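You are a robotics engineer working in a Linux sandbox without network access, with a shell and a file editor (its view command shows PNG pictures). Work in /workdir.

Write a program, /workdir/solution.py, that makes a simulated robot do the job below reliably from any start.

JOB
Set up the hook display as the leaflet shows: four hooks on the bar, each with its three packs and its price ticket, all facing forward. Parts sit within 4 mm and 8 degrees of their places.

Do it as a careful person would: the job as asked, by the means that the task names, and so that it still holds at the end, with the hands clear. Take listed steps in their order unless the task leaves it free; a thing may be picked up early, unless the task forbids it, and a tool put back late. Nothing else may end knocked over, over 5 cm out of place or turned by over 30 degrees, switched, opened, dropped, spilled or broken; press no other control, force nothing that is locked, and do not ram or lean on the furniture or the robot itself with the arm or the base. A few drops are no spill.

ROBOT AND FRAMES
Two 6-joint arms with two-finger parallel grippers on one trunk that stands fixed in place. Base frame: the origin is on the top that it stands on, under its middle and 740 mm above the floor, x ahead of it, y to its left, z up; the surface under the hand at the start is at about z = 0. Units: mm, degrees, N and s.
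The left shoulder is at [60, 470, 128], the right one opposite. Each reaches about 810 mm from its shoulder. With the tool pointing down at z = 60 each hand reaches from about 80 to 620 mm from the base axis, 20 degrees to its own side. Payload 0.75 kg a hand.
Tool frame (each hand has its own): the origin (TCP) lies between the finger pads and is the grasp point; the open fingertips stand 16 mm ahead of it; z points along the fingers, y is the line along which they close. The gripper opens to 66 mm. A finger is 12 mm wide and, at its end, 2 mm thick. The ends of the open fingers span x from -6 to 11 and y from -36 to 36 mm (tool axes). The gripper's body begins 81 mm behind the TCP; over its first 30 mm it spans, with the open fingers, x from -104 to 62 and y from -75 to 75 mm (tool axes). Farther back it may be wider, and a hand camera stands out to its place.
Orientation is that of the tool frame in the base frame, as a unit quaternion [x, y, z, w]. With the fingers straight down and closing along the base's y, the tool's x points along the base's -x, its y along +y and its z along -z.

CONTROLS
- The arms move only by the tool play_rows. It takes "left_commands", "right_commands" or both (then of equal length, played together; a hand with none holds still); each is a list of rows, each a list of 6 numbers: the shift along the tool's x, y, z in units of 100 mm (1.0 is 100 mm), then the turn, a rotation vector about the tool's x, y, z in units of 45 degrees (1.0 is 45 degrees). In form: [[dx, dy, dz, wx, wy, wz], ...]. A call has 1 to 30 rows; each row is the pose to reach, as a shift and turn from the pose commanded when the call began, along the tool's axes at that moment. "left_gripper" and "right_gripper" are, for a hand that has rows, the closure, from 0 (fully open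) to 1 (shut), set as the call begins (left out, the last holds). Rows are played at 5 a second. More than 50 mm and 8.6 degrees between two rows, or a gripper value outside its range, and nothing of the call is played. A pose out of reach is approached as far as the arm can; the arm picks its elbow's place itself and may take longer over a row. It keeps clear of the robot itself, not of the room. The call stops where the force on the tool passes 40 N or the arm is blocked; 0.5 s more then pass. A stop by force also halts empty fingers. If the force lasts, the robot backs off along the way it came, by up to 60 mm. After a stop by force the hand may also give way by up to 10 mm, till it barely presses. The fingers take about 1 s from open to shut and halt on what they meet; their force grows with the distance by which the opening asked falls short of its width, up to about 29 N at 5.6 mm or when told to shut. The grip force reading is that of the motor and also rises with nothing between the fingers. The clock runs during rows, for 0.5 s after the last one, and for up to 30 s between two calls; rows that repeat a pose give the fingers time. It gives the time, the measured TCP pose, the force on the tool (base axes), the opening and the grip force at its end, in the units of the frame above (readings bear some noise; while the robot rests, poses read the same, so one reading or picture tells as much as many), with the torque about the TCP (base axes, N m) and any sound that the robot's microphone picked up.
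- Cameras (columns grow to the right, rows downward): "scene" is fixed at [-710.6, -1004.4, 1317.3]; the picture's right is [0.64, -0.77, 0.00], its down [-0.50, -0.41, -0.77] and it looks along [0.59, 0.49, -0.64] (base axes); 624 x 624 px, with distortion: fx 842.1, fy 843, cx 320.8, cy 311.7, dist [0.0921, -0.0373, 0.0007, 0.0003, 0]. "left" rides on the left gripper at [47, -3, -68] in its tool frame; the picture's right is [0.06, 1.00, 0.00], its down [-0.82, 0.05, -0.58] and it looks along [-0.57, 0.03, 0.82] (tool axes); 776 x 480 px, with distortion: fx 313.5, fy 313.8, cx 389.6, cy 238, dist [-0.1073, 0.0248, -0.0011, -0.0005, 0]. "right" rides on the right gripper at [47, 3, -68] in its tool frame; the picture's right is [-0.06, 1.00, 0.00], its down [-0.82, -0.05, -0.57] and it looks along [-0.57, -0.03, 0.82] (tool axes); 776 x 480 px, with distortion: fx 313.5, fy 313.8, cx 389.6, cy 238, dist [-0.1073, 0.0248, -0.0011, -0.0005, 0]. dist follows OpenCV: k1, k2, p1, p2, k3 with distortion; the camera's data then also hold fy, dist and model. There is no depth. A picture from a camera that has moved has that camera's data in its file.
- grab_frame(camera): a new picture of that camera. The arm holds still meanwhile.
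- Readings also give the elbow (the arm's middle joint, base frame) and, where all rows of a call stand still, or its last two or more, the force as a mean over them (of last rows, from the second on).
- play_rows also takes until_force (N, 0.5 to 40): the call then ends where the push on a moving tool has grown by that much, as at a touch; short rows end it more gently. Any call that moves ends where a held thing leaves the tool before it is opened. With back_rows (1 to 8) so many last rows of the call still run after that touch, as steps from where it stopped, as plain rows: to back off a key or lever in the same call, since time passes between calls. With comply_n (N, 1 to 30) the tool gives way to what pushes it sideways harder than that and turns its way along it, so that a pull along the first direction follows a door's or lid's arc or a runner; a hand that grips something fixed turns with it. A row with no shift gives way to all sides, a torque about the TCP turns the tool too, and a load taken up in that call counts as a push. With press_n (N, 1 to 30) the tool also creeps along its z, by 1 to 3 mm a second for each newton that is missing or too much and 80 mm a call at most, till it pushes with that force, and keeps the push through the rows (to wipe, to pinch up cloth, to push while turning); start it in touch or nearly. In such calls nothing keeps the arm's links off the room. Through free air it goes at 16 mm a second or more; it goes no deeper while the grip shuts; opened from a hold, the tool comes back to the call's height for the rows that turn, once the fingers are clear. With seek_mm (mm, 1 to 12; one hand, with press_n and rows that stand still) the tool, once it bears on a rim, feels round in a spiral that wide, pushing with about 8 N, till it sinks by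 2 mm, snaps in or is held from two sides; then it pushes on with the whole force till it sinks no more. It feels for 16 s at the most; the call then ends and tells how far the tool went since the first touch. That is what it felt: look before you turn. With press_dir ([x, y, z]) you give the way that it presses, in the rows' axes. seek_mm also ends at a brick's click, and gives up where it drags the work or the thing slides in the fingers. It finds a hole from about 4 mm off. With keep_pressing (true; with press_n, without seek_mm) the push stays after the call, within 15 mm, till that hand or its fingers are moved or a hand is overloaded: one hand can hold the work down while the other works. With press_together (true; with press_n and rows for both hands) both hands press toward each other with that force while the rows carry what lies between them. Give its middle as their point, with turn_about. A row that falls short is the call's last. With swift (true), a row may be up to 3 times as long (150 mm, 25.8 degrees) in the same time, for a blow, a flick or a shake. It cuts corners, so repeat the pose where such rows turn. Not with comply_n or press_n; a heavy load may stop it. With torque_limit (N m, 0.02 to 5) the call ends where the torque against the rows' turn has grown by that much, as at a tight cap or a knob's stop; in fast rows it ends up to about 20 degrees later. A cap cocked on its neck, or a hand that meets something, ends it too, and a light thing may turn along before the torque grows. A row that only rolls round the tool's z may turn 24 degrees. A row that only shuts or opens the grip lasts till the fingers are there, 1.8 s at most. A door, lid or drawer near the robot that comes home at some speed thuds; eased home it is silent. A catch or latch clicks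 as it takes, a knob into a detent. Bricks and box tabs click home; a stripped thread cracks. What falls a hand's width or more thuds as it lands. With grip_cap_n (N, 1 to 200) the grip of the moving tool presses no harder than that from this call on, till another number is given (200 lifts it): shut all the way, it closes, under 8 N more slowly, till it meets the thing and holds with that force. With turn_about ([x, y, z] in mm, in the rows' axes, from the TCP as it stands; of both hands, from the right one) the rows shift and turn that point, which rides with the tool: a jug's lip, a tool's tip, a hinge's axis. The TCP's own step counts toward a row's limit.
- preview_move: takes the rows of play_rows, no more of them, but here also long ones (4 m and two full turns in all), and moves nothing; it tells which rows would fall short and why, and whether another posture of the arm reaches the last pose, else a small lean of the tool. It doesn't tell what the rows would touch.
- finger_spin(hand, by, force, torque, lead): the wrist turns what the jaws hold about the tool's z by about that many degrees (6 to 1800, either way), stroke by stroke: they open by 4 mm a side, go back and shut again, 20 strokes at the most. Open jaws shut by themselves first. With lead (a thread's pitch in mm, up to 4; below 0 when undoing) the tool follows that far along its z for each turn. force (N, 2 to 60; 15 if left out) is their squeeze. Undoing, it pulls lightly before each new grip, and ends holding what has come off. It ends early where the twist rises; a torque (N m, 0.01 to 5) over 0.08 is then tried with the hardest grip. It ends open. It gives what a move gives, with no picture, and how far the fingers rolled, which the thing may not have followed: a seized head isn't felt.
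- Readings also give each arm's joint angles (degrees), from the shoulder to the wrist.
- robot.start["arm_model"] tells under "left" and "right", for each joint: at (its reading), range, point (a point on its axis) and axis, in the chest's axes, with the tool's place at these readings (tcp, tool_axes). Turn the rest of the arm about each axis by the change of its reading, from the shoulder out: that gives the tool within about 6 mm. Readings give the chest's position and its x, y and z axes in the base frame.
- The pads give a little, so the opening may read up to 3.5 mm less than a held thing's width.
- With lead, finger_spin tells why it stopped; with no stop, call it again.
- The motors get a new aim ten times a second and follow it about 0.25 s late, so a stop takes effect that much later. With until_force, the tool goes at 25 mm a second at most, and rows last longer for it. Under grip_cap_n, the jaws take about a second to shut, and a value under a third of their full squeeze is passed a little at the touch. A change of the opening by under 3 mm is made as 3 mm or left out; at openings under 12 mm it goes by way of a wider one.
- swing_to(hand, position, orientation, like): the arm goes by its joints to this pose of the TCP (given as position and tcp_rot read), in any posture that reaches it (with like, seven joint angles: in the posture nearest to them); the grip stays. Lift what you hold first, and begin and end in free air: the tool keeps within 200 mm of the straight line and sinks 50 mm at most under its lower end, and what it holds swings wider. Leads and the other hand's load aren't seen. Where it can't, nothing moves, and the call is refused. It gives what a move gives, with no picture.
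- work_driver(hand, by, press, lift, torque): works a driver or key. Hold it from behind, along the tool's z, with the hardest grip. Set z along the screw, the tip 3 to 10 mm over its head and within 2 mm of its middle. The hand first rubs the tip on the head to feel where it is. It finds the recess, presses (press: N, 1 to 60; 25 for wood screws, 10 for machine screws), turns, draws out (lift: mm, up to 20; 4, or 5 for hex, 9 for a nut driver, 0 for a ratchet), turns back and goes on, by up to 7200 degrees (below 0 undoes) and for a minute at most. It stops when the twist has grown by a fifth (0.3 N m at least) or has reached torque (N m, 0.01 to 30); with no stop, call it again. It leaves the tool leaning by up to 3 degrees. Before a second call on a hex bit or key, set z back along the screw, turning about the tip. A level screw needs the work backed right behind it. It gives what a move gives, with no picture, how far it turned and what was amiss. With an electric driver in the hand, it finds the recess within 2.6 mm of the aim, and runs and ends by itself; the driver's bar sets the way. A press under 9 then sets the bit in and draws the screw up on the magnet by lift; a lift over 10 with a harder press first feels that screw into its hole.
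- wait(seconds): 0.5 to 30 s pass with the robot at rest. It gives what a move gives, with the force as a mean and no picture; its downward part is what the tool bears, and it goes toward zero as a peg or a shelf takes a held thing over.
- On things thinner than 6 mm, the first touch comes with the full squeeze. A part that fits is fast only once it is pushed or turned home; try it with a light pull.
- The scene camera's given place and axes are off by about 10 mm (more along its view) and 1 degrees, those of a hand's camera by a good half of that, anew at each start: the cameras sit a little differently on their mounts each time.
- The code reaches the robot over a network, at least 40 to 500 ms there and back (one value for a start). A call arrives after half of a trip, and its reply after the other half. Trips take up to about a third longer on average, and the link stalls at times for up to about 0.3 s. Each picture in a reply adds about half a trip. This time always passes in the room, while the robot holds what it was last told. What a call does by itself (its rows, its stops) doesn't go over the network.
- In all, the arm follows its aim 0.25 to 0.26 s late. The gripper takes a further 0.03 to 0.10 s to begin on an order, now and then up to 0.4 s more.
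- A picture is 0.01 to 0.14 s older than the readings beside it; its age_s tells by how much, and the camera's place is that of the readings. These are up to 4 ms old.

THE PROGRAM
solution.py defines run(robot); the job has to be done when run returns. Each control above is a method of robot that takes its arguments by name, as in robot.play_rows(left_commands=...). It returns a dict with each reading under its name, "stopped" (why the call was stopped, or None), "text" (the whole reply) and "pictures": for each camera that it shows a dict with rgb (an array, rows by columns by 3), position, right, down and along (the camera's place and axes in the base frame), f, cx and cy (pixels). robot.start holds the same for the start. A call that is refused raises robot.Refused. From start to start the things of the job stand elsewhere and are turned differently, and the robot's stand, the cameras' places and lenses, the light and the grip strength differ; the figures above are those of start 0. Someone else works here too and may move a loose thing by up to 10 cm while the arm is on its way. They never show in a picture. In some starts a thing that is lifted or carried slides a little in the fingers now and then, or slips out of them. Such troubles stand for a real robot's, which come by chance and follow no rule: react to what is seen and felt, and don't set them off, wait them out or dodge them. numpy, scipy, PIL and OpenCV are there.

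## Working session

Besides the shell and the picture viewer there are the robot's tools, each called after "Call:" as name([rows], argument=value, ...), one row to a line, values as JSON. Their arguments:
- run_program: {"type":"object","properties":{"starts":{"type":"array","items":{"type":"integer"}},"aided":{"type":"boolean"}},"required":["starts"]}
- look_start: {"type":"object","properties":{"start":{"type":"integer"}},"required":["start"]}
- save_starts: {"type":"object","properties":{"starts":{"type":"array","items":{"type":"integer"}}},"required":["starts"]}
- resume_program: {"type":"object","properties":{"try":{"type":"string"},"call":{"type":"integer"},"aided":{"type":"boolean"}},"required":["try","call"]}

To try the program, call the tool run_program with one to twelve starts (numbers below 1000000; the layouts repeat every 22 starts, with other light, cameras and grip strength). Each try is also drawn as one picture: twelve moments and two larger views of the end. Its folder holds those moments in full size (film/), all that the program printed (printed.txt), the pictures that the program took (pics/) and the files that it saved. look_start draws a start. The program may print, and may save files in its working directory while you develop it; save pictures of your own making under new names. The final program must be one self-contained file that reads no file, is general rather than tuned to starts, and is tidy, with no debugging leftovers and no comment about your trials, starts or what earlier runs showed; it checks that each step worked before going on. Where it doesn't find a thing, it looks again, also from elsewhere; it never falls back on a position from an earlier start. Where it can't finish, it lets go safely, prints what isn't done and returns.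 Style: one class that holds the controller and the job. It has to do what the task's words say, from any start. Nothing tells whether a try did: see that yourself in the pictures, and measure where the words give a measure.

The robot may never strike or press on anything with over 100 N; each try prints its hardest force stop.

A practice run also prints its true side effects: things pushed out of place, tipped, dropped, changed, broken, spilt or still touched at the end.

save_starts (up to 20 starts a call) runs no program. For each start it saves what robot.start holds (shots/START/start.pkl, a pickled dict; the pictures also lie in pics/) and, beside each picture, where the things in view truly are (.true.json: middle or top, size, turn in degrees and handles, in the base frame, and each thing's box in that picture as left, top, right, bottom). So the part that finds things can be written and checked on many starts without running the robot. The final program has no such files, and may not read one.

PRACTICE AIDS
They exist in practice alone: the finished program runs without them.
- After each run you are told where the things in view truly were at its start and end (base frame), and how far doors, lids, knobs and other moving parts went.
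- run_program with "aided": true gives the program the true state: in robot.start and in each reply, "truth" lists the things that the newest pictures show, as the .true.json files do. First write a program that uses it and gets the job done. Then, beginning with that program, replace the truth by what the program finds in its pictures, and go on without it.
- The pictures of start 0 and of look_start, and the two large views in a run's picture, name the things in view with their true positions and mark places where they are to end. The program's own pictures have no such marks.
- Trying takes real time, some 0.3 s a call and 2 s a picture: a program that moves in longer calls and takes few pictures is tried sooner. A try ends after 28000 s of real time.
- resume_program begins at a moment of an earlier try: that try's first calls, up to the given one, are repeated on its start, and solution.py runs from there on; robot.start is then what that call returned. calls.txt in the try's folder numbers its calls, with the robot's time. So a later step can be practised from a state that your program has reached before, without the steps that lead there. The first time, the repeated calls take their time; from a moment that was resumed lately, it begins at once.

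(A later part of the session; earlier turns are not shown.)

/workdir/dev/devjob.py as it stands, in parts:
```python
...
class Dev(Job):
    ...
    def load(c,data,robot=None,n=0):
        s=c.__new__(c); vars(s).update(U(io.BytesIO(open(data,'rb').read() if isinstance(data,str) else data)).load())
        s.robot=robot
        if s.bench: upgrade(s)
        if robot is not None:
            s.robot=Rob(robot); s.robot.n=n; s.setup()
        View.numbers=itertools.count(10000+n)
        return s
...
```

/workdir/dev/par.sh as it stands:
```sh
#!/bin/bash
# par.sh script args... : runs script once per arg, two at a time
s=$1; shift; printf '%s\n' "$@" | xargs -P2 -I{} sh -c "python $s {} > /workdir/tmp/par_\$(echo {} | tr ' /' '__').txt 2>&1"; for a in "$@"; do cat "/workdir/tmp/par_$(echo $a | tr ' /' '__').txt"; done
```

Call:
run_program(starts=[0,5,28,30], aided=true)

```text
start 0: the program ran to its end; ended at 1497 s after 811 calls; force stops 0; side effects: none; picture: runs/018_start0/film.png
truly, at the start (base frame, mm): display hook middle [604.0, 237.0, 23.0], turned -105.0 degrees; green price ticket middle [412.0, -428.0, 27.0], turned -90.0 degrees; scourer pack middle [70.0, -324.0, 52.0], turned -51.0 degrees; scourer pack middle [161.0, -34.0, 52.0], turned -92.0 degrees; scourer pack middle [202.0, -127.0, 52.0], turned 69.0 degrees; display hook middle [269.0, 310.0, 23.0], turned 23.0 degrees; blue price ticket middle [412.0, -332.0, 27.0], turned -90.0 degrees; rim block pack middle [361.0, 434.0, 62.0], turned 140.0 degrees; rim block pack middle [339.0, 0.0, 62.0], turned 133.0 degrees; rim block pack middle [259.0, 432.0, 62.0], turned 94.0 degrees; display hook middle [77.0, 172.0, 23.0], turned -74.0 degrees; red price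 ticket middle [468.0, -428.0, 27.0], turned -90.0 degrees; lint sheet pack middle [248.0, -274.0, 67.0], turned -112.0 degrees; lint sheet pack middle [153.0, 322.0, 67.0], turned -76.0 degrees; lint sheet pack middle [425.0, 407.0, 67.0], turned 55.0 degrees; display hook middle [302.0, 99.0, 23.0], turned 38.0 degrees
truly, at the end (base frame, mm): display hook middle [384.0, 29.0, 196.0], turned -90.0 degrees; green price ticket middle [358.0, 9.0, 2.0], turned -150.0 degrees; scourer pack middle [357.0, 121.0, 147.0], turned -90.0 degrees; scourer pack middle [411.0, 121.0, 147.0], turned -90.0 degrees; scourer pack middle [384.0, 121.0, 147.0], turned -90.0 degrees; display hook middle [384.0, -149.0, 196.0], turned -90.0 degrees; blue price ticket middle [433.0, 29.0, 232.0], turned -90.0 degrees; rim block pack middle [355.0, 29.0, 137.0], turned -90.0 degrees; rim block pack middle [382.0, 29.0, 137.0], turned -90.0 degrees; rim block pack middle [410.0, 29.0, 137.0], turned -90.0 degrees; display hook middle [384.0, -61.0, 196.0], turned -90.0 degrees; red price ticket middle [433.0, -61.0, 232.0], turned -90.0 degrees; lint sheet pack middle [411.0, -61.0, 132.0], turned -90.0 degrees; lint sheet pack middle [382.0, -61.0, 132.0], turned -90.0 degrees; lint sheet pack middle [355.0, -61.0, 132.0], turned -90.0 degrees; display hook middle [384.0, 121.0, 196.0], turned -90.0 degrees
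Setback: a yellow pack slipped out of the right hand.
Setback: a ticket does not go into its hook.
Not done: green ticket.

start 5: the program ran to its end; ended at 1627 s after 845 calls; force stops 0; side effects: none; picture: runs/018_start5/film.png
truly, at the start (base frame, mm): display hook middle [247.0, 404.0, 23.0], turned -88.0 degrees; green price ticket middle [412.0, -528.0, 27.0], turned -90.0 degrees; scourer pack middle [224.0, -148.0, 52.0], turned -170.0 degrees; scourer pack middle [118.0, -44.0, 52.0], turned -22.0 degrees; scourer pack middle [284.0, -595.0, 52.0], turned -10.0 degrees; display hook middle [393.0, 335.0, 23.0], turned 50.0 degrees; blue price ticket middle [412.0, -432.0, 27.0], turned -90.0 degrees; rim block pack middle [357.0, -69.0, 62.0], turned -13.0 degrees; rim block pack middle [395.0, -192.0, 62.0], turned -170.0 degrees; rim block pack middle [268.0, -29.0, 62.0], turned 86.0 degrees; display hook middle [319.0, 35.0, 23.0], turned -173.0 degrees; red price ticket middle [468.0, -528.0, 27.0], turned -90.0 degrees; lint sheet pack middle [226.0, -534.0, 67.0], turned -1.0 degrees; lint sheet pack middle [511.0, 264.0, 67.0], turned 80.0 degrees; lint sheet pack middle [328.0, 204.0, 67.0], turned -85.0 degrees; display hook middle [633.0, 442.0, 23.0], turned 134.0 degrees
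truly, at the end (base frame, mm): display hook middle [384.0, -70.0, 196.0], turned -90.0 degrees; green price ticket middle [434.0, 22.0, 232.0], turned -90.0 degrees; scourer pack middle [356.0, 22.0, 147.0], turned -90.0 degrees; scourer pack middle [411.0, 22.0, 147.0], turned -90.0 degrees; scourer pack middle [383.0, 22.0, 147.0], turned -90.0 degrees; display hook middle [384.0, 22.0, 196.0], turned -90.0 degrees; blue price ticket middle [433.0, -71.0, 232.0], turned -90.0 degrees; rim block pack middle [383.0, -70.0, 137.0], turned -90.0 degrees; rim block pack middle [354.0, -70.0, 137.0], turned -90.0 degrees; rim block pack middle [410.0, -70.0, 137.0], turned -90.0 degrees; display hook middle [384.0, -250.0, 196.0], turned -90.0 degrees; red price ticket middle [432.0, -160.0, 232.0], turned -90.0 degrees; lint sheet pack middle [410.0, -160.0, 132.0], turned -90.0 degrees; lint sheet pack middle [355.0, -160.0, 132.0], turned -90.0 degrees; lint sheet pack middle [383.0, -160.0, 132.0], turned -90.0 degrees; display hook middle [384.0, -160.0, 196.0], turned -90.0 degrees
The display is set up.

start 28: the program ran to its end; ended at 1595 s after 833 calls; force stops 0; side effects: none; picture: runs/018_start28/film.png
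truly, at the start (base frame, mm): display hook middle [516.0, 462.0, 23.0], turned 149.0 degrees; green price ticket middle [362.0, -478.0, 27.0], turned -90.0 degrees; scourer pack middle [279.0, -442.0, 52.0], turned 153.0 degrees; scourer pack middle [305.0, 64.0, 52.0], turned 78.0 degrees; scourer pack middle [339.0, -35.0, 52.0], turned 60.0 degrees; display hook middle [166.0, 69.0, 23.0], turned -35.0 degrees; blue price ticket middle [362.0, -382.0, 27.0], turned -90.0 degrees; rim block pack middle [190.0, -50.0, 62.0], turned -87.0 degrees; rim block pack middle [486.0, -130.0, 62.0], turned -76.0 degrees; rim block pack middle [246.0, 249.0, 62.0], turned 44.0 degrees; display hook middle [542.0, 14.0, 23.0], turned 100.0 degrees; red price ticket middle [418.0, -478.0, 27.0], turned -90.0 degrees; lint sheet pack middle [374.0, -306.0, 67.0], turned 149.0 degrees; lint sheet pack middle [107.0, 271.0, 67.0], turned -72.0 degrees; lint sheet pack middle [358.0, 381.0, 67.0], turned -83.0 degrees; display hook middle [582.0, 157.0, 23.0], turned 177.0 degrees
truly, at the end (base frame, mm): display hook middle [334.0, -20.0, 196.0], turned -90.0 degrees; green price ticket middle [383.0, 70.0, 232.0], turned -89.0 degrees; scourer pack middle [360.0, 69.0, 147.0], turned -90.0 degrees; scourer pack middle [333.0, 69.0, 147.0], turned -90.0 degrees; scourer pack middle [305.0, 69.0, 147.0], turned -90.0 degrees; display hook middle [334.0, 69.0, 196.0], turned -90.0 degrees; blue price ticket middle [383.0, -19.0, 232.0], turned -89.0 degrees; rim block pack middle [362.0, -20.0, 137.0], turned -90.0 degrees; rim block pack middle [301.0, -20.0, 137.0], turned -90.0 degrees; rim block pack middle [330.0, -20.0, 137.0], turned -90.0 degrees; display hook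 middle [334.0, -200.0, 196.0], turned -90.0 degrees; red price ticket middle [383.0, -109.0, 232.0], turned -91.0 degrees; lint sheet pack middle [359.0, -109.0, 132.0], turned -90.0 degrees; lint sheet pack middle [332.0, -109.0, 132.0], turned -90.0 degrees; lint sheet pack middle [303.0, -109.0, 132.0], turned -90.0 degrees; display hook middle [334.0, -109.0, 196.0], turned -90.0 degrees
Setback: the hand no longer fits at a hook.
The display is set up.

start 30: the program ran to its end; ended at 1890 s after 1089 calls; force stops 0; side effects: none; picture: runs/018_start30/film.png
truly, at the start (base frame, mm): display hook middle [594.0, 228.0, 23.0], turned 1.0 degrees; green price ticket middle [412.0, -328.0, 27.0], turned -90.0 degrees; scourer pack middle [142.0, 97.0, 52.0], turned 139.0 degrees; scourer pack middle [207.0, -175.0, 52.0], turned -2.0 degrees; display hook middle [651.0, 487.0, 23.0], turned 152.0 degrees; blue price ticket middle [412.0, -232.0, 27.0], turned -90.0 degrees; rim block pack middle [139.0, 302.0, 62.0], turned -90.0 degrees; rim block pack middle [322.0, -48.0, 62.0], turned 138.0 degrees; rim block pack middle [289.0, 135.0, 62.0], turned -76.0 degrees; display hook middle [347.0, 415.0, 23.0], turned 172.0 degrees; red price ticket middle [468.0, -328.0, 27.0], turned -90.0 degrees; lint sheet pack middle [150.0, -75.0, 67.0], turned 13.0 degrees; lint sheet pack middle [358.0, 117.0, 67.0], turned -166.0 degrees; lint sheet pack middle [495.0, 292.0, 67.0], turned 164.0 degrees; display hook middle [316.0, 586.0, 23.0], turned -65.0 degrees; yellow price ticket middle [468.0, -232.0, 27.0], turned -90.0 degrees
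truly, at the end (base frame, mm): display hook middle [384.0, 40.0, 196.0], turned -90.0 degrees; green price ticket middle [433.0, 219.0, 232.0], turned -90.0 degrees; scourer pack middle [382.0, 219.0, 147.0], turned -90.0 degrees; scourer pack middle [412.0, 219.0, 147.0], turned -90.0 degrees; scourer pack middle [356.0, 219.0, 147.0], turned -90.0 degrees; display hook middle [384.0, 219.0, 196.0], turned -90.0 degrees; blue price ticket middle [432.0, 129.0, 232.0], turned -90.0 degrees; rim block pack middle [383.0, 129.0, 137.0], turned -90.0 degrees; rim block pack middle [411.0, 129.0, 137.0], turned -90.0 degrees; rim block pack middle [356.0, 129.0, 137.0], turned -90.0 degrees; display hook middle [384.0, -50.0, 196.0], turned -90.0 degrees; red price ticket middle [433.0, 40.0, 232.0], turned -91.0 degrees; lint sheet pack middle [354.0, 39.0, 132.0], turned -90.0 degrees; lint sheet pack middle [383.0, 39.0, 132.0], turned -90.0 degrees; lint sheet pack middle [409.0, 40.0, 132.0], turned -90.0 degrees; display hook middle [384.0, 129.0, 196.0], turned -90.0 degrees
Setback: a blue pack slipped out of the left hand.
Setback: a hook slipped out of the left hand.
Setback: a yellow pack is not where it was.
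Setback: a yellow pack is not where it was.
Setback: a yellow pack is not where it was.
Setback: a yellow pack slipped out of the left hand.
Setback: a yellow pack does not show clearly.
Setback: a yellow pack does not show clearly.
Setback: a yellow pack is not where it was.
The display is set up.
```

```bash
cd /workdir && cat runs/018_start0/keys.txt | cut -c1-1500; echo; grep -n "REPLY" runs/018_start*/log.txt | cut -c1-260 | head -40; grep -n "MOVE.*ticket" runs/018_start0/log.txt
```

```text
{'stopped': None, 'text': 'taken', 'taken': ''}

runs/018_start0/log.txt:45:[64 t164] REPLY stopped in row 5 (right hand): the held thing left the tool; the commanded pose is now the measured one ['heard: thud', 'stopped in row 5 (right hand): the held thing left the tool; the commanded pose is now the measu
runs/018_start0/log.txt:429:[717 t1337] REPLY None ['heard: thud']
runs/018_start30/log.txt:72:[104 t260] REPLY stopped in row 6 (left hand): the held thing left the tool; the commanded pose is now the measured one ['heard: thud', 'stopped in row 6 (left hand): the held thing left the tool; the commanded pose is now the measu
runs/018_start30/log.txt:123:[177 t386] REPLY stopped in row 4 (left hand): the held thing left the tool; the commanded pose is now the measured one ['heard: thud', 'stopped in row 4 (left hand): the held thing left the tool; the commanded pose is now the meas
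runs/018_start30/log.txt:470:[734 t1377] REPLY stopped in row 20 (left hand): the held thing left the tool; the commanded pose is now the measured one ['stopped in row 20 (left hand): the held thing left the tool; the commanded pose is now the measured one']
370:[581 t1160 r1368 c111] MOVE right green ticket [ 421.8 -421.3   26.5] -> green ticket cost 4.0 approach [ 0.   0.9 -0.5] closing [-1. -0. -0.] plan 0.0s
409:[673 t1282 r1627 c114] MOVE right green ticket [444.6 125.3 251.6] -> blue ticket cost 0.6 approach [ 0.   0.8 -0.6] closing [-1.  0. -0.] plan 0.1s
436:[723 t1347 r1732 c121] NO MOVE for ['green ticket'] missing []
437:[723 t1347 r1734 c122] NO MOVE for ['green ticket'] missing []
438:[723 t1347 r1736 c124] NO MOVE for ['green ticket'] missing []
439:[723 t1347 r1738 c126] NO MOVE for ['green ticket'] missing []
440:[723 t1347 r1740 c128] NO MOVE for ['green ticket'] missing []
441:[723 t1347 r1740 c128] MOVE right blue ticket [ 422.5 -326.4   26.6] -> blue ticket cost 1.0 approach [ 0.   0.8 -0.6] closing [1. 0. 0.] plan 0.2s
456:[751 t1404 r1807 c131] MOVE right red ticket [ 478.7 -421.6   26. ] -> red ticket cost 0.7 approach [ 0.   0.5 -0.9] closing [1. 0. 0.] plan 0.1s
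471:[781 t1450 r1870 c133] MOVE right yellow ticket [ 479.  -326.5   26.8] -> yellow ticket cost 0.5 approach [ 0.   0.3 -0.9] closing [1. 0. 0.] plan 0.1s
```

View /workdir/runs/018_start0/film.png

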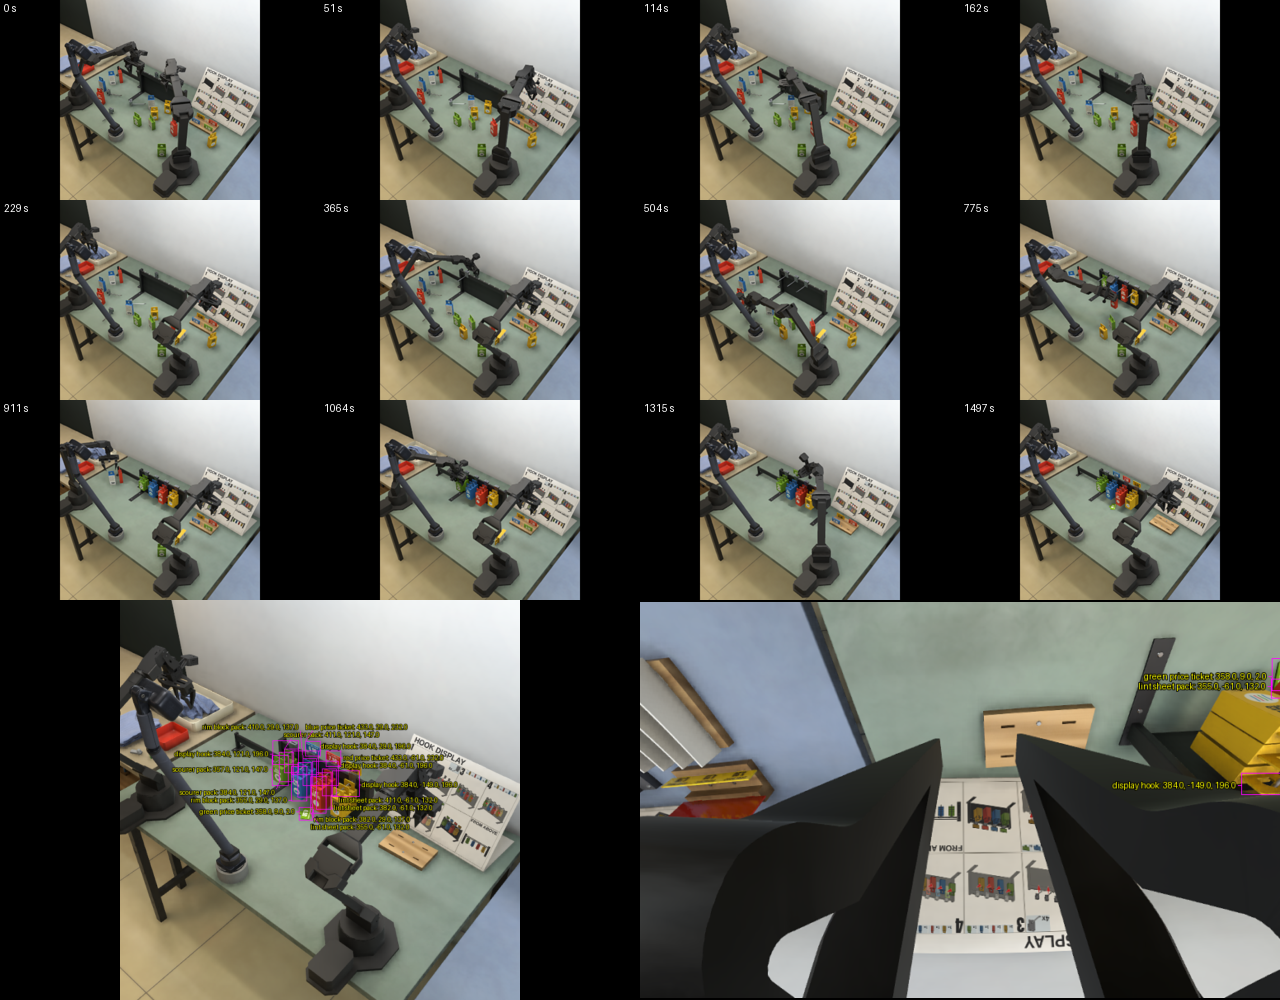

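```bash
cd /workdir && sed -n 370,490p runs/018_start0/log.txt | cut -c1-210; grep ready runs/018_start0/log.txt
```

```text
[581 t1160 r1368 c111] MOVE right green ticket [ 421.8 -421.3   26.5] -> green ticket cost 4.0 approach [ 0.   0.9 -0.5] closing [-1. -0. -0.] plan 0.0s
[584 t1168 r1376 c111] look right 0.2s loc=1 [ 0.7 -0.8 -0.5 -0.   0.1  0.1] unseen=28
[587 t1173 r1380 c112] look right 0.3s loc=1 [ 0.1  0.5 -0.2 -0.2  0.1  0.1] unseen=28
[588 t1176 r1382 c112]   settle(1.6) [ 0.   0.1 -0.5 -0.  -0.   0.1] -> [ 0.   0.1 -0.5 -0.  -0.   0.1] in 0
[591 t1179 r1387 c112] look right 0.3s loc=1 [-0.1  0.3 -0.2 -0.   0.1 -0. ] unseen=28 inhand=[-0.7  0.2  2.  -1.2 -1.1 -0.5] w=1.9
[591 t1179 r1387 c112]   took green ticket w 1.9
[594 t1187 r1400 c112] look right 0.2s loc=1 [ 0.7 -0.8  0.2 -0.1  0.1  0.2] unseen=28 inhand=[-0.1 -0.5  0.4 -0.3 -0.2  1.3] w=1.9
[600 t1195 r1412 c112]   settle(0.8) [ 2.  -1.1 -0.8 -0.1 -0.1 -0.4] -> [-0.3 -1.1  0.2 -0.2  0.4 -0. ] in 5
[600 t1195 r1412 c112]   carry to [445.1 126.5 235.3] miss [-0.3 -1.1  0.2] F=[4.1 4.8 2.1]
[601 t1195 r1413 c113] look right 0.2s loc=1 [ 0.1 -0.2  0.3 -0.   0.   0. ] unseen=28 inhand=[-1.   0.6  1.   0.3 -2.4 -1.1] w=1.9
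[606 t1201 r1425 c113]   settle(0.6) [ 0.1 -3.  -1.7 -2.5  1.5 -0.7] -> [-0.2 -0.4 -1.2 -1.2  0.5  0.5] in 5
[607 t1203 r1431 c113]   carry to [446.  126.5 228.4] miss [ 0.1 -0.8 -7.9] F=[-1.4 -1.   4.2]
[613 t1210 r1442 c113]   settle(0.8) [-1.  -0.2 -1.1 -0.4  0.2  0.1] -> [-0.3 -0.  -1.2 -0.4  0.   0. ] in 5
[613 t1210 r1442 c113]   carry to [445.1 126.5 235.3] miss [-0.3 -0.  -1.2] F=[2.2 2.8 1.4]
[614 t1210 r1444 c113] look right 0.2s loc=1 [ 0.1 -0.2  0.2  0.   0.1 -0. ] unseen=28 inhand=[-0.5  0.   0.6 -0.  -0.9 -0. ] w=1.9
[619 t1217 r1453 c113]   settle(0.6) [-0.1 -0.5 -2.1 -1.2  0.1 -0.1] -> [ 0.2 -0.  -1.8 -1.1  0.  -0.1] in 5
[620 t1219 r1457 c113]   carry to [446.  126.5 228.4] miss [ 1.  -0.2 -8.7] F=[-3.3 -3.7  2.1]
[626 t1226 r1476 c113]   settle(0.8) [ 0.7  1.7 -1.7  0.  -0.1  0.1] -> [ 0.2  0.2 -1.7 -0.8  0.1  0.2] in 5
[626 t1226 r1476 c113]   carry to [445.1 126.5 235.3] miss [ 0.2  0.2 -1.7] F=[4.  5.5 4.3]
[627 t1226 r1478 c113] look right 0.2s loc=1 [ 0.1  0.1 -0.2  0.  -0.   0.1] unseen=28 inhand=[-0.2  0.1  0.2  0.  -0.6 -0.1] w=1.9
[632 t1232 r1494 c113]   settle(0.6) [ 0.3 -0.3 -2.1 -1.5  0.2  0. ] -> [ 0.5  0.3 -1.8 -1.3  0.2  0.4] in 5
[633 t1234 r1500 c113]   carry to [446.  126.5 228.4] miss [ 1.2  0.8 -8.7] F=[-4.3 -3.8  3.5]
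[639 t1241 r1517 c113]   settle(0.8) [ 0.6  1.5 -1.9 -0.1  0.2  0.1] -> [ 0.4  0.9 -1.9 -0.3  0.1  0.2] in 5
[639 t1241 r1517 c113]   carry to [445.1 126.5 235.3] miss [ 0.4  0.9 -1.9] F=[1.2 1.2 0.9]
[640 t1241 r1519 c114] look right 0.3s loc=1 [ 0.2  0.5 -0.4  0.1  0.   0. ] unseen=28 inhand=[-0.7 -0.  -0.1  0.1  0.9  0.2] w=1.9
[645 t1248 r1536 c114]   settle(0.6) [ 0.2  0.9 -2.1  0.5 -0.   0.3] -> [-0.2  0.4 -1.8 -0.4 -0.   0. ] in 5
[646 t1250 r1542 c114]   carry to [446.  126.5 228.4] miss [ 0.8 -0.5 -8.5] F=[1.4 0.9 4.6]
[652 t1256 r1556 c114]   settle(0.8) [ 0.2 -0.4 -1.6 -0.4  0.1  0. ] -> [ 0.6  0.7 -1.6  0.3  0.4 -0.1] in 5
[652 t1256 r1556 c114]   carry to [445.1 126.5 235.3] miss [ 0.6  0.7 -1.6] F=[-5.5 -6.5 -2.3]
[653 t1256 r1558 c114] look right 0.2s loc=1 [ 0.4  0.5 -0.4  0.1  0.   0. ] unseen=28 inhand=[ 0.7  0.   0.  -0.1 -2.8 -0. ] w=1.9
[658 t1263 r1572 c114]   settle(0.6) [ 0.6 -0.8 -2.3 -2.6  0.5 -0.3] -> [ 0.6 -0.2 -2.  -2.1  0.3  0.2] in 5
[659 t1265 r1578 c114]   carry to [446.  126.5 228.4] miss [ 1.2 -0.8 -8.9] F=[-6.1 -7.6  2.2]
[665 t1272 r1598 c114]   settle(0.8) [ 0.4 -0.9 -2.  -0.3  0.2 -0.2] -> [ 0.6 -0.3 -1.9  0.2  0.   0.4] in 5
[665 t1272 r1598 c114]   carry to [445.1 126.5 235.3] miss [ 0.6 -0.3 -1.9] F=[-1.   1.   2.7]
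[666 t1272 r1600 c114] look right 0.2s loc=1 [-0.   0.4 -0.4 -0.1  0.  -0. ] unseen=28 inhand=[-0.2  0.   0.5 -0.   1.2 -0.1] w=1.9
[671 t1278 r1617 c114]   settle(0.6) [ 0.8 -0.4 -1.3  1.4  0.1  0.4] -> [ 0.3 -0.9 -0.9  1.5  0.3  0.6] in 5
[672 t1281 r1623 c114]   carry to [446.  126.5 228.4] miss [ 1.5  0.9 -8. ] F=[3.3 6.3 2.8]
[673 t1282 r1627 c114]   carry to [444.4 126.4 248.3] miss [-0.8  1.3  6.7] F=[-6.1 -6.6 -3.2]
[673 t1282 r1627 c114] SETBACK a ticket does not go into its hook
[673 t1282 r1627 c114] MOVE right green ticket [444.6 125.3 251.6] -> blue ticket cost 0.6 approach [ 0.   0.8 -0.6] closing [-1.  0. -0.] plan 0.1s
[675 t1284 r1632 c115] look right 0.3s loc=1 [ 0.  -0.  -0.1  0.1  0.3 -0.1] unseen=28 inhand=[ 0.1 -0.  -0.   0.   0.4  0.1] w=1.9
[677 t1287 r1635 c115] look right 0.3s loc=1 [-0.  -0.6  0.   0.   0.1 -0.1] unseen=28 inhand=[-0.  -0.   0.3 -0.   1.9 -0.1] w=1.9
[679 t1289 r1639 c116] look right 0.3s loc=1 [ 0.3  0.2 -0.2  0.  -0.   0. ] unseen=28 inhand=[-0.2 -0.   0.2  0.1  0.7  0.2] w=1.9
[685 t1297 r1650 c116]   settle(0.8) [ 0.3  0.3  1.8  0.6  0.2 -0. ] -> [-0.2 -0.3  1.7  0.3  0.2  0.1] in 5
[685 t1297 r1650 c116]   carry to [443.7  35.7 235.9] miss [-0.2 -0.3  1.7] F=[2.9 3.1 2.5]
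[686 t1297 r1652 c116] look right 0.3s loc=1 [-0.6  0.6  0.   0.   0.  -0.1] unseen=28 inhand=[-0.1  0.   0.2  0.  -0.1 -0.1] w=1.9
[691 t1304 r1660 c116]   settle(0.6) [ 0.6 -1.1  1.4  0.   0.3  0.1] -> [-0.8 -0.5  1.   0.4  0.1  0.7] in 5
[692 t1306 r1664 c116]   carry to [444.3  35.7 228.9] miss [-0.4 -1.6 -5.9] F=[-1.3  0.2  5. ]
[698 t1312 r1674 c116]   settle(0.8) [-1.3 -1.   0.9 -0.1 -0.1  0.4] -> [ 0.   0.2  1.5  0.6 -0.1  0.1] in 5
[698 t1312 r1674 c116]   carry to [443.7  35.7 235.9] miss [0.  0.2 1.5] F=[4.1 2.7 4.5]
[699 t1312 r1675 c116] look right 0.3s loc=1 [ 0.2  0.4 -0.5  0.1  0.  -0. ] unseen=28 inhand=[ 1.2 -0.   1.  -0.   1.4  0.1] w=1.9
[704 t1319 r1684 c116]   settle(0.6) [ 0.2  0.4  4.1  1.8 -0.2  0.1] -> [-0.  -0.4 -0.5  1.5 -0.1 -0.2] in 5
[705 t1321 r1687 c116]   carry to [444.3  35.7 228.9] miss [-0.7 -0.  -3.5] F=[3.8 4.2 2.9]
[708 t1325 r1695 c117]   settle(0.8) [-1.1  0.8  3.5  0.3 -0.2  0.3] -> [ 0.1 -0.4  0.5 -0.1  0.2 -0.3] in 2
[708 t1325 r1695 c117]   carry to [443.7  35.7 235.9] miss [ 0.1 -0.4  0.5] F=[1.6 1.7 1.2]
[709 t1325 r1697 c117] look right 0.3s loc=1 [ 0.6 -0.1 -0.1 -0.  -0.   0.2] unseen=28 inhand=[ 0.9 -0.   0.6 -0.   2.   0.1] w=1.9
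[714 t1331 r1705 c117]   settle(0.6) [-1.9  0.5  2.2  1.6  0.2  0.1] -> [ 0.6  0.1  0.3  1.6 -0.3 -0.5] in 5
[715 t1333 r1708 c117]   carry to [444.3  35.7 228.9] miss [ 1.   0.2 -1. ] F=[4.1 4.5 1.9]
[716 t1335 r1714 c117]   carry to [444.3  35.7 219.9] miss [  0.2  -0.8 -10.1] F=[ 0.8 -1.   9.6]
[717 t1337] REPLY None ['heard: thud']
[719 t1339 r1721 c117] look right 0.4s loc=1 [-0.9  0.4 -0.1 -0.   0.  -0.1] unseen=120
     - green ticket [443.7  36.3 240. ]
[719 t1339 r1721 c117]   PUT green ticket [443.7  36.3 240. ] err [-1.6 -0.4  9.   1.  -2.3 -0.2] seen False | true display hook [384.0, 30.0, 196.0] yaw -90.0 tilt 2
[721 t1344 r1726 c118] look right 0.5s loc=1 [-0.2  0.1  0.9  0.   0.1 -0. ] unseen=80
     + green ticket [370.3  16.   -2.5] rest=0 yaw=-56
[723 t1347 r1730 c119] look right 0.3s loc=1 [-0.1  0.1  0.3  0.   0.   0. ] unseen=28
[723 t1347 r1732 c121] NO MOVE for ['green ticket'] missing []
[723 t1347 r1734 c122] NO MOVE for ['green ticket'] missing []
[723 t1347 r1736 c124] NO MOVE for ['green ticket'] missing []
[723 t1347 r1738 c126] NO MOVE for ['green ticket'] missing []
[723 t1347 r1740 c128] NO MOVE for ['green ticket'] missing []
[723 t1347 r1740 c128] MOVE right blue ticket [ 422.5 -326.4   26.6] -> blue ticket cost 1.0 approach [ 0.   0.8 -0.6] closing [1. 0. 0.] plan 0.2s
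[727 t1367 r1755 c129] look right 0.2s loc=1 [ 0.2 -1.1  0.5  0.1  0.1 -0. ] unseen=28
[730 t1372 r1760 c129] look right 0.2s loc=1 [ 0.1  0.8  0.9 -0.5  0.1  0. ] unseen=28
[732 t1376 r1763 c129]   settle(1.6) [-0.5 -0.8  2.2  0.3  0.2  0.2] -> [-0.8  0.4  0.8  0.6  0.3  0.3] in 1
[735 t1379 r1768 c129] look right 0.2s loc=1 [ 0.3 -0.1 -0.2 -0.   0.   0. ] unseen=28 inhand=[ 0.7  0.1  0.4 -0.7  0.2 -0.7] w=1.9
[735 t1379 r1768 c129]   took blue ticket w 1.9
[738 t1386 r1779 c130] look right 0.3s loc=1 [ 0.4  0.2  0.1  0.1  0.2 -0. ] unseen=28 inhand=[ 0.5  0.  -0.8  0.  -1.3  0.2] w=1.9
[740 t1390 r1784 c130]   settle(0.8) [ 0.5  0.3 -0.6  0.1  0.2  0.1] -> [-0.6  0.2 -0.3 -0.1  0.5  0.1] in 1
[740 t1390 r1784 c130]   carry to [443.7  35.7 235.9] miss [-0.6  0.2 -0.3] F=[3.8 4.2 2.3]
[741 t1390 r1785 c130] look right 0.4s loc=1 [ 0.2  0.1 -0.3  0.1  0.1 -0.1] unseen=28 inhand=[-0.6  0.5  0.9 -0.1  1.6 -1.1] w=1.9
[746 t1396 r1793 c130]   settle(0.6) [-1.6 -0.1  0.9 -1.5  1.3 -0.5] -> [-0.2 -0.4  3.1 -1.5 -0.2  0.3] in 5
[747 t1398 r1797 c130]   carry to [444.3  35.7 228.9] miss [-0.4 -0.5 -1.6] F=[-3.6 -3.8 -1.4]
[748 t1400 r1800 c130]   carry to [444.3  35.7 219.9] miss [-0.7 -0.9 -2.8] F=[8.3 7.6 2.3]
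[751 t1404 r1806 c131] look right 0.4s loc=1 [-0.2 -0.   0.1 -0.1 -0.   0. ] unseen=28
[751 t1404 r1807 c131]   PUT blue ticket [443.4  35.3 232. ] err [-1.8 -1.3  1.  -0.4 -2.3 -0.2] seen True | true blue price ticket [433.0, 29.0, 232.0] yaw -90.0 tilt 3
[751 t1404 r1807 c131] MOVE right red ticket [ 478.7 -421.6   26. ] -> red ticket cost 0.7 approach [ 0.   0.5 -0.9] closing [1. 0. 0.] plan 0.1s
[754 t1411 r1814 c131] look right 0.2s loc=1 [ 0.  -0.7  0.3 -0.1  0.   0. ] unseen=28
[757 t1415 r1818 c131] look right 0.1s loc=1 [ 0.   0.8 -0.3  0.1 -0.  -0.1] unseen=28
[758 t1418 r1819 c131]   settle(1.6) [ 0.3  0.5 -0.9  0.1  0.2  0.1] -> [ 0.3  0.5 -0.9  0.1  0.2  0.1] in 0
[761 t1421 r1824 c132] look right 0.2s loc=1 [-0.  -0.1 -0.1  0.  -0.  -0. ] unseen=28 inhand=[ 0.1  0.   0.4 -0.8  0.6 -0.5] w=1.9
[761 t1421 r1824 c132]   took red ticket w 1.9
[764 t1428 r1835 c132] look right 0.4s loc=1 [-0.1  0.2 -0.1 -0.1  0.   0. ] unseen=28 inhand=[ 0.1 -0.1 -0.2  1.  -0.2  0.8] w=1.9
[770 t1436 r1846 c132]   settle(0.8) [-1.2 -1.5 -0.2  0.1 -0.2  0. ] -> [ 0.4 -0.4 -1.8  0.3 -0.5  0. ] in 5
[770 t1436 r1846 c132]   carry to [444.3 -55.  234.3] miss [ 0.4 -0.4 -1.8] F=[-3.7 -1.6 -1.3]
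[771 t1436 r1847 c133] look right 0.4s loc=1 [-0.1  0.3  0.1 -0.1 -0.1  0. ] unseen=28 inhand=[-0.2  0.1  0.1 -0.1  1.  -0.3] w=1.9
[776 t1443 r1855 c133]   settle(0.6) [ 0.1 -0.5 -1.9 -0.6 -0.2 -0.2] -> [ 0.4  0.7  0.8 -0.1 -0.3 -0.4] in 5
[777 t1445 r1859 c133]   carry to [444.3 -54.3 227.3] miss [-0.1 -0.6  0. ] F=[6.1 4.6 1. ]
[778 t1447 r1862 c133]   carry to [444.3 -54.3 218.3] miss [-0.2 -0.5 -3.5] F=[5.1 5.7 4. ]
[781 t1450 r1870 c133] look right 0.4s loc=1 [ 0.2  0.1 -0.3  0.1  0.2  0. ] unseen=28
[781 t1450 r1870 c133]   PUT red ticket [443.4 -54.5 232.6] err [-1.9 -1.2  1.6  3.9 -1.3  0.2] seen True | true red price ticket [433.0, -61.0, 232.0] yaw -90.0 tilt 2
[781 t1450 r1870 c133] MOVE right yellow ticket [ 479.  -326.5   26.8] -> yellow ticket cost 0.5 approach [ 0.   0.3 -0.9] closing [1. 0. 0.] plan 0.1s
[784 t1456 r1875 c134] look right 0.1s loc=1 [ 0.1  0.   0.1  0.1  0.  -0.1] unseen=28
[787 t1461 r1880 c134] look right 0.1s loc=1 [-0.   0.  -0.1  0.1  0.  -0.1] unseen=28
[788 t1463 r1882 c134]   settle(1.6) [ 0.1  1.   0.3 -0.2  0.   0.1] -> [ 0.1  1.   0.3 -0.2  0.   0.1] in 0
[791 t1466 r1887 c134] look right 0.2s loc=1 [-0.  -0.  -0.1  0.   0.   0. ] unseen=28 inhand=[ 0.4  0.   0.3 -1.  -0.6 -0.3] w=1.9
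[791 t1466 r1887 c134]   took yellow ticket w 1.9
[793 t1471 r1894 c134] look right 0.3s loc=1 [ 0.2  0.2 -0.1 -0.   0.1  0. ] unseen=28 inhand=[ 0.1  0.  -0.   1.  -0.8  0.5] w=1.9
[799 t1479 r1904 c135]   settle(0.8) [ 0.7  0.7  1.3  0.3 -0.2  0.3] -> [-1.1  0.5  0.3  0.2  0.4  0.2] in 5
[799 t1479 r1904 c135]   carry to [ 443.8 -142.7  235.6] miss [-1.1  0.5  0.3] F=[4.1 1.3 1.9]
[800 t1479 r1905 c135] look right 0.3s loc=1 [-0.   0.2 -0.1  0.   0.1  0.1] unseen=28 inhand=[-0.1 -0.  -0.1  0.   0.8 -0.1] w=1.9
[805 t1486 r1913 c135]   settle(0.6) [-1.1  0.5  0.1 -0.5  0.3  0. ] -> [-1.1 -0.   0.7 -0.7  0.4  0.1] in 5
[806 t1487 r1916 c135]   carry to [ 444.3 -142.7  228.6] miss [-0.2 -0.1  2.1] F=[0.9 0.1 1.5]
[807 t1489 r1918 c135]   carry to [ 444.3 -142.7  219.6] miss [ 0.4 -0.2 -1.5] F=[5.5 3.1 4.1]
[810 t1492 r1924 c135] look right 0.4s loc=1 [-0.1  0.3 -0.4 -0.1 -0.1  0.1] unseen=28
[810 t1492 r1924 c135]   PUT yellow ticket [ 444.  -142.6  230.8] err [-1.3  0.7 -0.2 -0.5 -3.6  0.3] seen True | true display hook [384.0, -149.0, 196.0] yaw -90.0 tilt 2
[10 t23 r27 c7] ready True [445.2  -8.3   0. ] [array([ 1.6, -0.7,  2.9, -0.1,  0. , -0.2]), array([-8.4, -4.3,  6.8,  0.3,  0. ,  0.1])]
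```

```bash
cd /workdir && for s in 5 28 30; do echo == $s; awk '/MOVE.*ticket/{f=1} f' runs/018_start$s/log.txt | grep -E "MOVE|carry to.*22[0-9]\.?[0-9]* *\]|carry to.*21[0-9]\.?[0-9]* *\]|PUT|SETB" | cut -c1-150 | sed 's/ r[0-9]* c[0-9]*//'; done; (dev/par.sh dev/dry.py 1 2 3 4 7 9 10 12 13 14 15 16 17 18 19 20 21 > tmp/dryall.txt 2>&1 &)
```

```text
== 5
[592 t1146] MOVE right green ticket [ 414.1 -519.8   26.5] -> green ticket cost 1.0 approach [ 0.   0.8 -0.6] closing [1. 0. 0.] plan 0.1s
[613 t1178]   carry to [437.2  31.4 227.9] miss [ 0.7 -0.3 -3. ] F=[-2.6 -2.4  3.1]
[621 t1187]   carry to [437.2  31.4 227.9] miss [-0.6  0.1 -5.6] F=[5.9 4.8 3.9]
[624 t1190]   carry to [437.2  31.4 227.9] miss [ 0.5 -0.2  2.5] F=[-2.  -0.6  0.8]
[625 t1192]   carry to [437.2  31.4 218.9] miss [ 0.3  0.2 -3.4] F=[5.  4.  2.6]
[628 t1195]   PUT green ticket [436.   30.6 232. ] err [-1.3  1.9  1.  -0.6 -2.7 -0. ] seen True | true green price ticket [434.0, 22.0, 23
[628 t1195] MOVE right blue ticket [ 414.3 -424.    26.3] -> blue ticket cost 0.7 approach [ 0.   0.5 -0.9] closing [1. 0. 0.] plan 0.1s
[654 t1231]   carry to [436.9 -61.8 228.5] miss [-0.8 -0.1 -3.8] F=[5.2 3.8 4.4]
[662 t1240]   carry to [436.9 -61.8 228.5] miss [ 0.5 -0.6 -0.1] F=[4.6 4.5 3.1]
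[663 t1242]   carry to [436.9 -61.8 219.5] miss [ 0.5 -0.4 -0.5] F=[7.2 4.6 2.8]
[666 t1245]   PUT blue ticket [435.9 -61.7 230.7] err [-1.4 -0.3 -0.3  0.5 -3.   0.1] seen True | true blue price ticket [433.0, -71.0, 232
[666 t1245] MOVE right red ticket [ 470.4 -520.2   26.3] -> red ticket cost 0.4 approach [ 0.   0.2 -1. ] closing [1. 0. 0.] plan 0.1s
[691 t1280]   carry to [ 436.5 -151.3  227.9] miss [0.5 0.1 2.4] F=[ 0.2 -1.2  0.5]
[692 t1282]   carry to [ 436.5 -151.3  218.9] miss [ 0.9 -0.4 -0.9] F=[6.1 5.2 3.1]
[695 t1285]   PUT red ticket [ 434.6 -151.2  228.8] err [-2.7  0.1 -2.2 -0.5 -6.5  0. ] seen True | true red price ticket [432.0, -160.0, 2
[695 t1285] MOVE right yellow ticket [ 470.4 -424.3   25.9] -> yellow ticket cost 0.3 approach [ 0.  0. -1.] closing [1. 0. 0.] plan 0.2s
[715 t1313]   carry to [ 437.3 -241.7  228.3] miss [ 0.6 -0.1 -2.5] F=[4.9 2.9 2.5]
[716 t1315]   carry to [ 437.3 -241.7  219.3] miss [ 1.  -0.8 -0.6] F=[5.7 3.  2.3]
[719 t1318]   PUT yellow ticket [ 435.9 -241.2  231.1] err [-1.4  0.1  0.1  0.  -2.5  0.2] seen True | true display hook [384.0, -250.0, 19
[747 t1386] NO MOVE for ['yellow pack 1'] missing ['yellow pack']
== 28
[675 t1328] MOVE right green ticket [ 357.3 -480.6   26.7] -> green ticket cost 0.8 approach [ 0.   0.6 -0.8] closing [1. 0. 0.] plan 0.1s
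[703 t1370]   carry to [379.   66.6 228.6] miss [ 0.  -0.4 -0.6] F=[-4.9 -5.8 -3. ]
[704 t1372]   carry to [379.   66.6 219.6] miss [-0.  -0.7 -0.6] F=[5.8 9.2 3.2]
[707 t1375]   PUT green ticket [378.1  67.2 231. ] err [-2.2 -0.6 -0.  -0.2 -1.1  0.6] seen True | true green price ticket [383.0, 70.0, 23
[707 t1375] MOVE right blue ticket [ 357.9 -385.2   26.9] -> blue ticket cost 0.5 approach [ 0.   0.3 -0.9] closing [1. 0. 0.] plan 0.1s
[732 t1411]   carry to [378.8 -22.2 228.9] miss [-0.3 -0.4 -0.6] F=[5.5 5.6 5.4]
[733 t1413]   carry to [378.8 -22.2 219.9] miss [-0.6 -0.4 -4.1] F=[5.5 6.7 6.5]
[736 t1416]   PUT blue ticket [378.7 -22.  233.5] err [-1.6  0.2  2.5  0.  -3.   0.8] seen True | true blue price ticket [383.0, -19.0, 232
[736 t1416] MOVE right red ticket [ 414.  -480.9   26.7] -> red ticket cost 0.3 approach [ 0.   0.2 -1. ] closing [1. 0. 0.] plan 0.1s
[761 t1452]   carry to [ 378.8 -111.7  228.7] miss [-0.2  0.2  0.7] F=[4.7 5.2 3. ]
[762 t1454]   carry to [ 378.8 -111.7  219.7] miss [-0.5  0.4 -1.5] F=[5.8 5.4 4.4]
[765 t1457]   PUT red ticket [ 379.  -112.1  230.5] err [-1.4  0.1 -0.5 -1.7 -3.  -0.5] seen True | true red price ticket [383.0, -109.0, 2
[765 t1457] MOVE right yellow ticket [ 414.  -385.1   26.2] -> yellow ticket cost 0.2 approach [ 0.  0. -1.] closing [1. 0. 0.] plan 0.1s
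[791 t1492]   carry to [ 379.4 -202.8  226.9] miss [ 0.1 -0.1  0.7] F=[5.3 5.1 3.4]
[792 t1494]   carry to [ 379.4 -202.8  217.9] miss [-0.3  0.1 -3.4] F=[2.4 2.8 7.3]
[795 t1498]   PUT yellow ticket [ 378.8 -202.1  231.5] err [-1.5  0.1  0.5  0.2 -2.7 -0. ] seen True | true display hook [334.0, -200.0, 19
== 30
[856 t1593] MOVE right green ticket [ 418.6 -324.6   27.4] -> red ticket cost 1.9 approach [ 0.   0.8 -0.6] closing [1. 0. 0.] plan 0.5s
[880 t1626]   carry to [439.6  43.7 229.1] miss [ 0.4 -0.3  0.6] F=[7.1 6.3 1.6]
[881 t1628]   carry to [439.6  43.7 220.1] miss [-0.  -0.7 -1.3] F=[6.8 5.6 2.2]
[884 t1630]   PUT green ticket [439.2  44.4 231.5] err [-1.9 -0.2  0.5 -0.3 -3.2  0.3] seen True | true green price ticket [433.0, 39.0, 23
[884 t1630] MOVE left green ticket [439.2  44.4 231.5] -> green ticket cost 0.9 approach [ 0.  -0.5 -0.9] closing [1. 0. 0.] plan 0.1s
[905 t1661]   carry to [439.8 223.1 228.7] miss [-0.4 -0.  -5.4] F=[ 3.3 -1.4  5.1]
[913 t1669]   carry to [439.8 223.1 228.7] miss [-0.8  0.3 -5.2] F=[-2.4  1.8  2.2]
[923 t1678]   carry to [439.8 223.1 228.7] miss [ 0.   1.  -2.6] F=[ 3.9 -3.   2.1]
[936 t1690]   carry to [439.8 223.1 228.7] miss [-1.  -0.5 -4.8] F=[ 4.9 -1.8  4.7]
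[943 t1697]   carry to [439.8 223.1 228.7] miss [-0.6 -0.1 -5. ] F=[-0.9  0.8  7. ]
[952 t1706]   carry to [439.8 223.1 228.7] miss [0.3 2.2 0.7] F=[-0.4 -0.5  1.8]
[953 t1708]   carry to [439.8 223.1 219.7] miss [ 0.2  2.4 -2.8] F=[ 3.3 -2.7  3.2]
[956 t1710]   PUT green ticket [439.2 221.3 234. ] err [-1.9 -3.4  3.  -0.9 -1.5  0.5] seen True | true green price ticket [433.0, 219.0, 2
[956 t1710] MOVE right blue ticket [ 419.  -227.9   27.3] -> red ticket cost 2.5 approach [ 0.   0.8 -0.6] closing [1. 0. 0.] plan 0.4s
[978 t1743]   carry to [439.6  43.7 229.1] miss [-1.1  0.  -1.9] F=[6.  6.  2.4]
[979 t1745]   carry to [439.6  43.7 220.1] miss [ 0.2 -0.9 -3.2] F=[7.4 8.6 2.8]
[982 t1748]   PUT blue ticket [439.   44.  234.2] err [-2.1 -0.6  3.2  1.2 -2.4 -0. ] seen True | true blue price ticket [433.0, 39.0, 232.
[982 t1748] MOVE left blue ticket [439.   44.  234.2] -> blue ticket cost 1.0 approach [ 0.  -0.5 -0.9] closing [1. 0. 0.] plan 0.2s
[1002 t1778]   carry to [439.9 133.2 228.3] miss [ 1.   2.  -0.9] F=[-1.1 -0.1 -0.6]
[1003 t1779]   carry to [439.9 133.2 219.3] miss [ 0.8  2.1 -3.5] F=[ 5.7 -5.3  3.9]
[1006 t1782]   PUT blue ticket [433.8 129.1 235.8] err [-7.3 -5.5  4.8  0.5  1.9 -0.8] seen True | true blue price ticket [432.0, 129.0, 23
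[1006 t1782] MOVE right red ticket [ 475.3 -324.6   27.2] -> red ticket cost 2.0 approach [ 0.   0.8 -0.6] closing [-1. -0. -0.] plan 0.2s
[1029 t1817]   carry to [439.6  43.7 229.1] miss [-1.6  1.2 -4.6] F=[-5.5 -5.  -1.3]
[1038 t1825]   carry to [439.6  43.7 229.1] miss [ 0.4 -1.  -3.4] F=[-0.6 -0.9  4.4]
[1046 t1833]   carry to [439.6  43.7 229.1] miss [-1.3  1.9 -2.4] F=[-6.5 -5.5 -2.9]
[1047 t1835]   carry to [439.6  43.7 220.1] miss [ -1.6   2.1 -10. ] F=[5.1 2.7 5.1]
[1050 t1838]   PUT red ticket [437.5  43.9 241.1] err [-3.6 -0.7 10.1 -0.3 -2.3  1.2] seen True | true red price ticket [433.0, 40.0, 232.0
[1050 t1838] MOVE right yellow ticket [ 474.7 -228.6   27.3] -> yellow ticket cost 0.7 approach [ 0.   0.5 -0.9] closing [1. 0. 0.] plan 0.
[1071 t1869]   carry to [440.4 -45.2 229.3] miss [-0.8  0.3 -4.5] F=[5.  2.6 4.7]
[1084 t1881]   carry to [440.4 -45.2 229.3] miss [ 0.6  0.  -1.3] F=[4.8 4.4 2.7]
[1085 t1883]   carry to [440.4 -45.2 220.3] miss [ 0.6 -0.5 -1.7] F=[6.7 5.4 3.4]
[1088 t1886]   PUT yellow ticket [439.1 -45.3 231.4] err [-2.   0.1  0.4 -1.2 -1.7 -0.4] seen True | true yellow price ticket [433.0, -50.0
```

```bash
cd /workdir && ls start0/pics pics | head -30; ls shots | head -3; ls shots/0 shots/0/pics; python -c "
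import json
d=json.load(open('shots/0/pics/000_scene.true.json'))
print(str(d)[:1500])"
```

```text
pics:

start0/pics:
000_left.json
000_left.png
000_right.json
000_right.png
000_scene.json
000_scene.png
0
1
10
shots/0:
pics
start.pkl

shots/0/pics:
000_left.json
000_left.png
000_left.true.json
000_right.json
000_right.png
000_right.true.json
000_scene.json
000_scene.png
000_scene.true.json
{'time_s': 0.0, 'things': [{'name': 'display hook', 'centre': [604.0, 237.0, 23.0], 'size': [30.0, 117.0, 46.0], 'yaw': -105.0, 'tilt': 0, 'foot_top_z': [0.0, 46.0], 'box': [296, 224, 307, 242]}, {'name': 'green price ticket', 'centre': [412.0, -428.0, 27.0], 'size': [62.0, 3.0, 46.0], 'yaw': -90.0, 'tilt': 0, 'foot_top_z': [4.0, 50.0], 'box': [449, 385, 476, 411]}, {'name': 'scourer pack', 'centre': [70.0, -324.0, 52.0], 'size': [50.0, 26.0, 104.0], 'yaw': -51.0, 'tilt': 0, 'foot_top_z': [0.0, 104.0], 'box': [304, 448, 331, 490]}, {'name': 'scourer pack', 'centre': [161.0, -34.0, 52.0], 'size': [50.0, 26.0, 104.0], 'yaw': -92.0, 'tilt': 0, 'foot_top_z': [0.0, 104.0], 'box': [228, 349, 255, 397]}, {'name': 'scourer pack', 'centre': [202.0, -127.0, 52.0], 'size': [50.0, 26.0, 104.0], 'yaw': 69.0, 'tilt': 0, 'foot_top_z': [0.0, 104.0], 'box': [275, 356, 298, 407]}, {'name': 'display hook', 'centre': [269.0, 310.0, 23.0], 'size': [30.0, 117.0, 46.0], 'yaw': 23.0, 'tilt': 0, 'foot_top_z': [0.0, 46.0], 'box': [144, 277, 194, 299]}, {'name': 'blue price ticket', 'centre': [412.0, -332.0, 27.0], 'size': [62.0, 3.0, 46.0], 'yaw': -90.0, 'tilt': 0, 'foot_top_z': [4.0, 50.0], 'box': [411, 366, 437, 389]}, {'name': 'rim block pack', 'centre': [361.0, 434.0, 62.0], 'size': [46.0, 26.0, 124.0], 'yaw': 140.0, 'tilt': 0, 'foot_top_z': [0.0, 124.0], 'box': [151, 221, 175, 266]}, {'name': 'rim block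 pack', 'centre': [339.0, 0.0, 62.0], 'size': [46.0, 26.0, 124.0], 'yaw': 133.0, 'tilt': 0, 'fo
```

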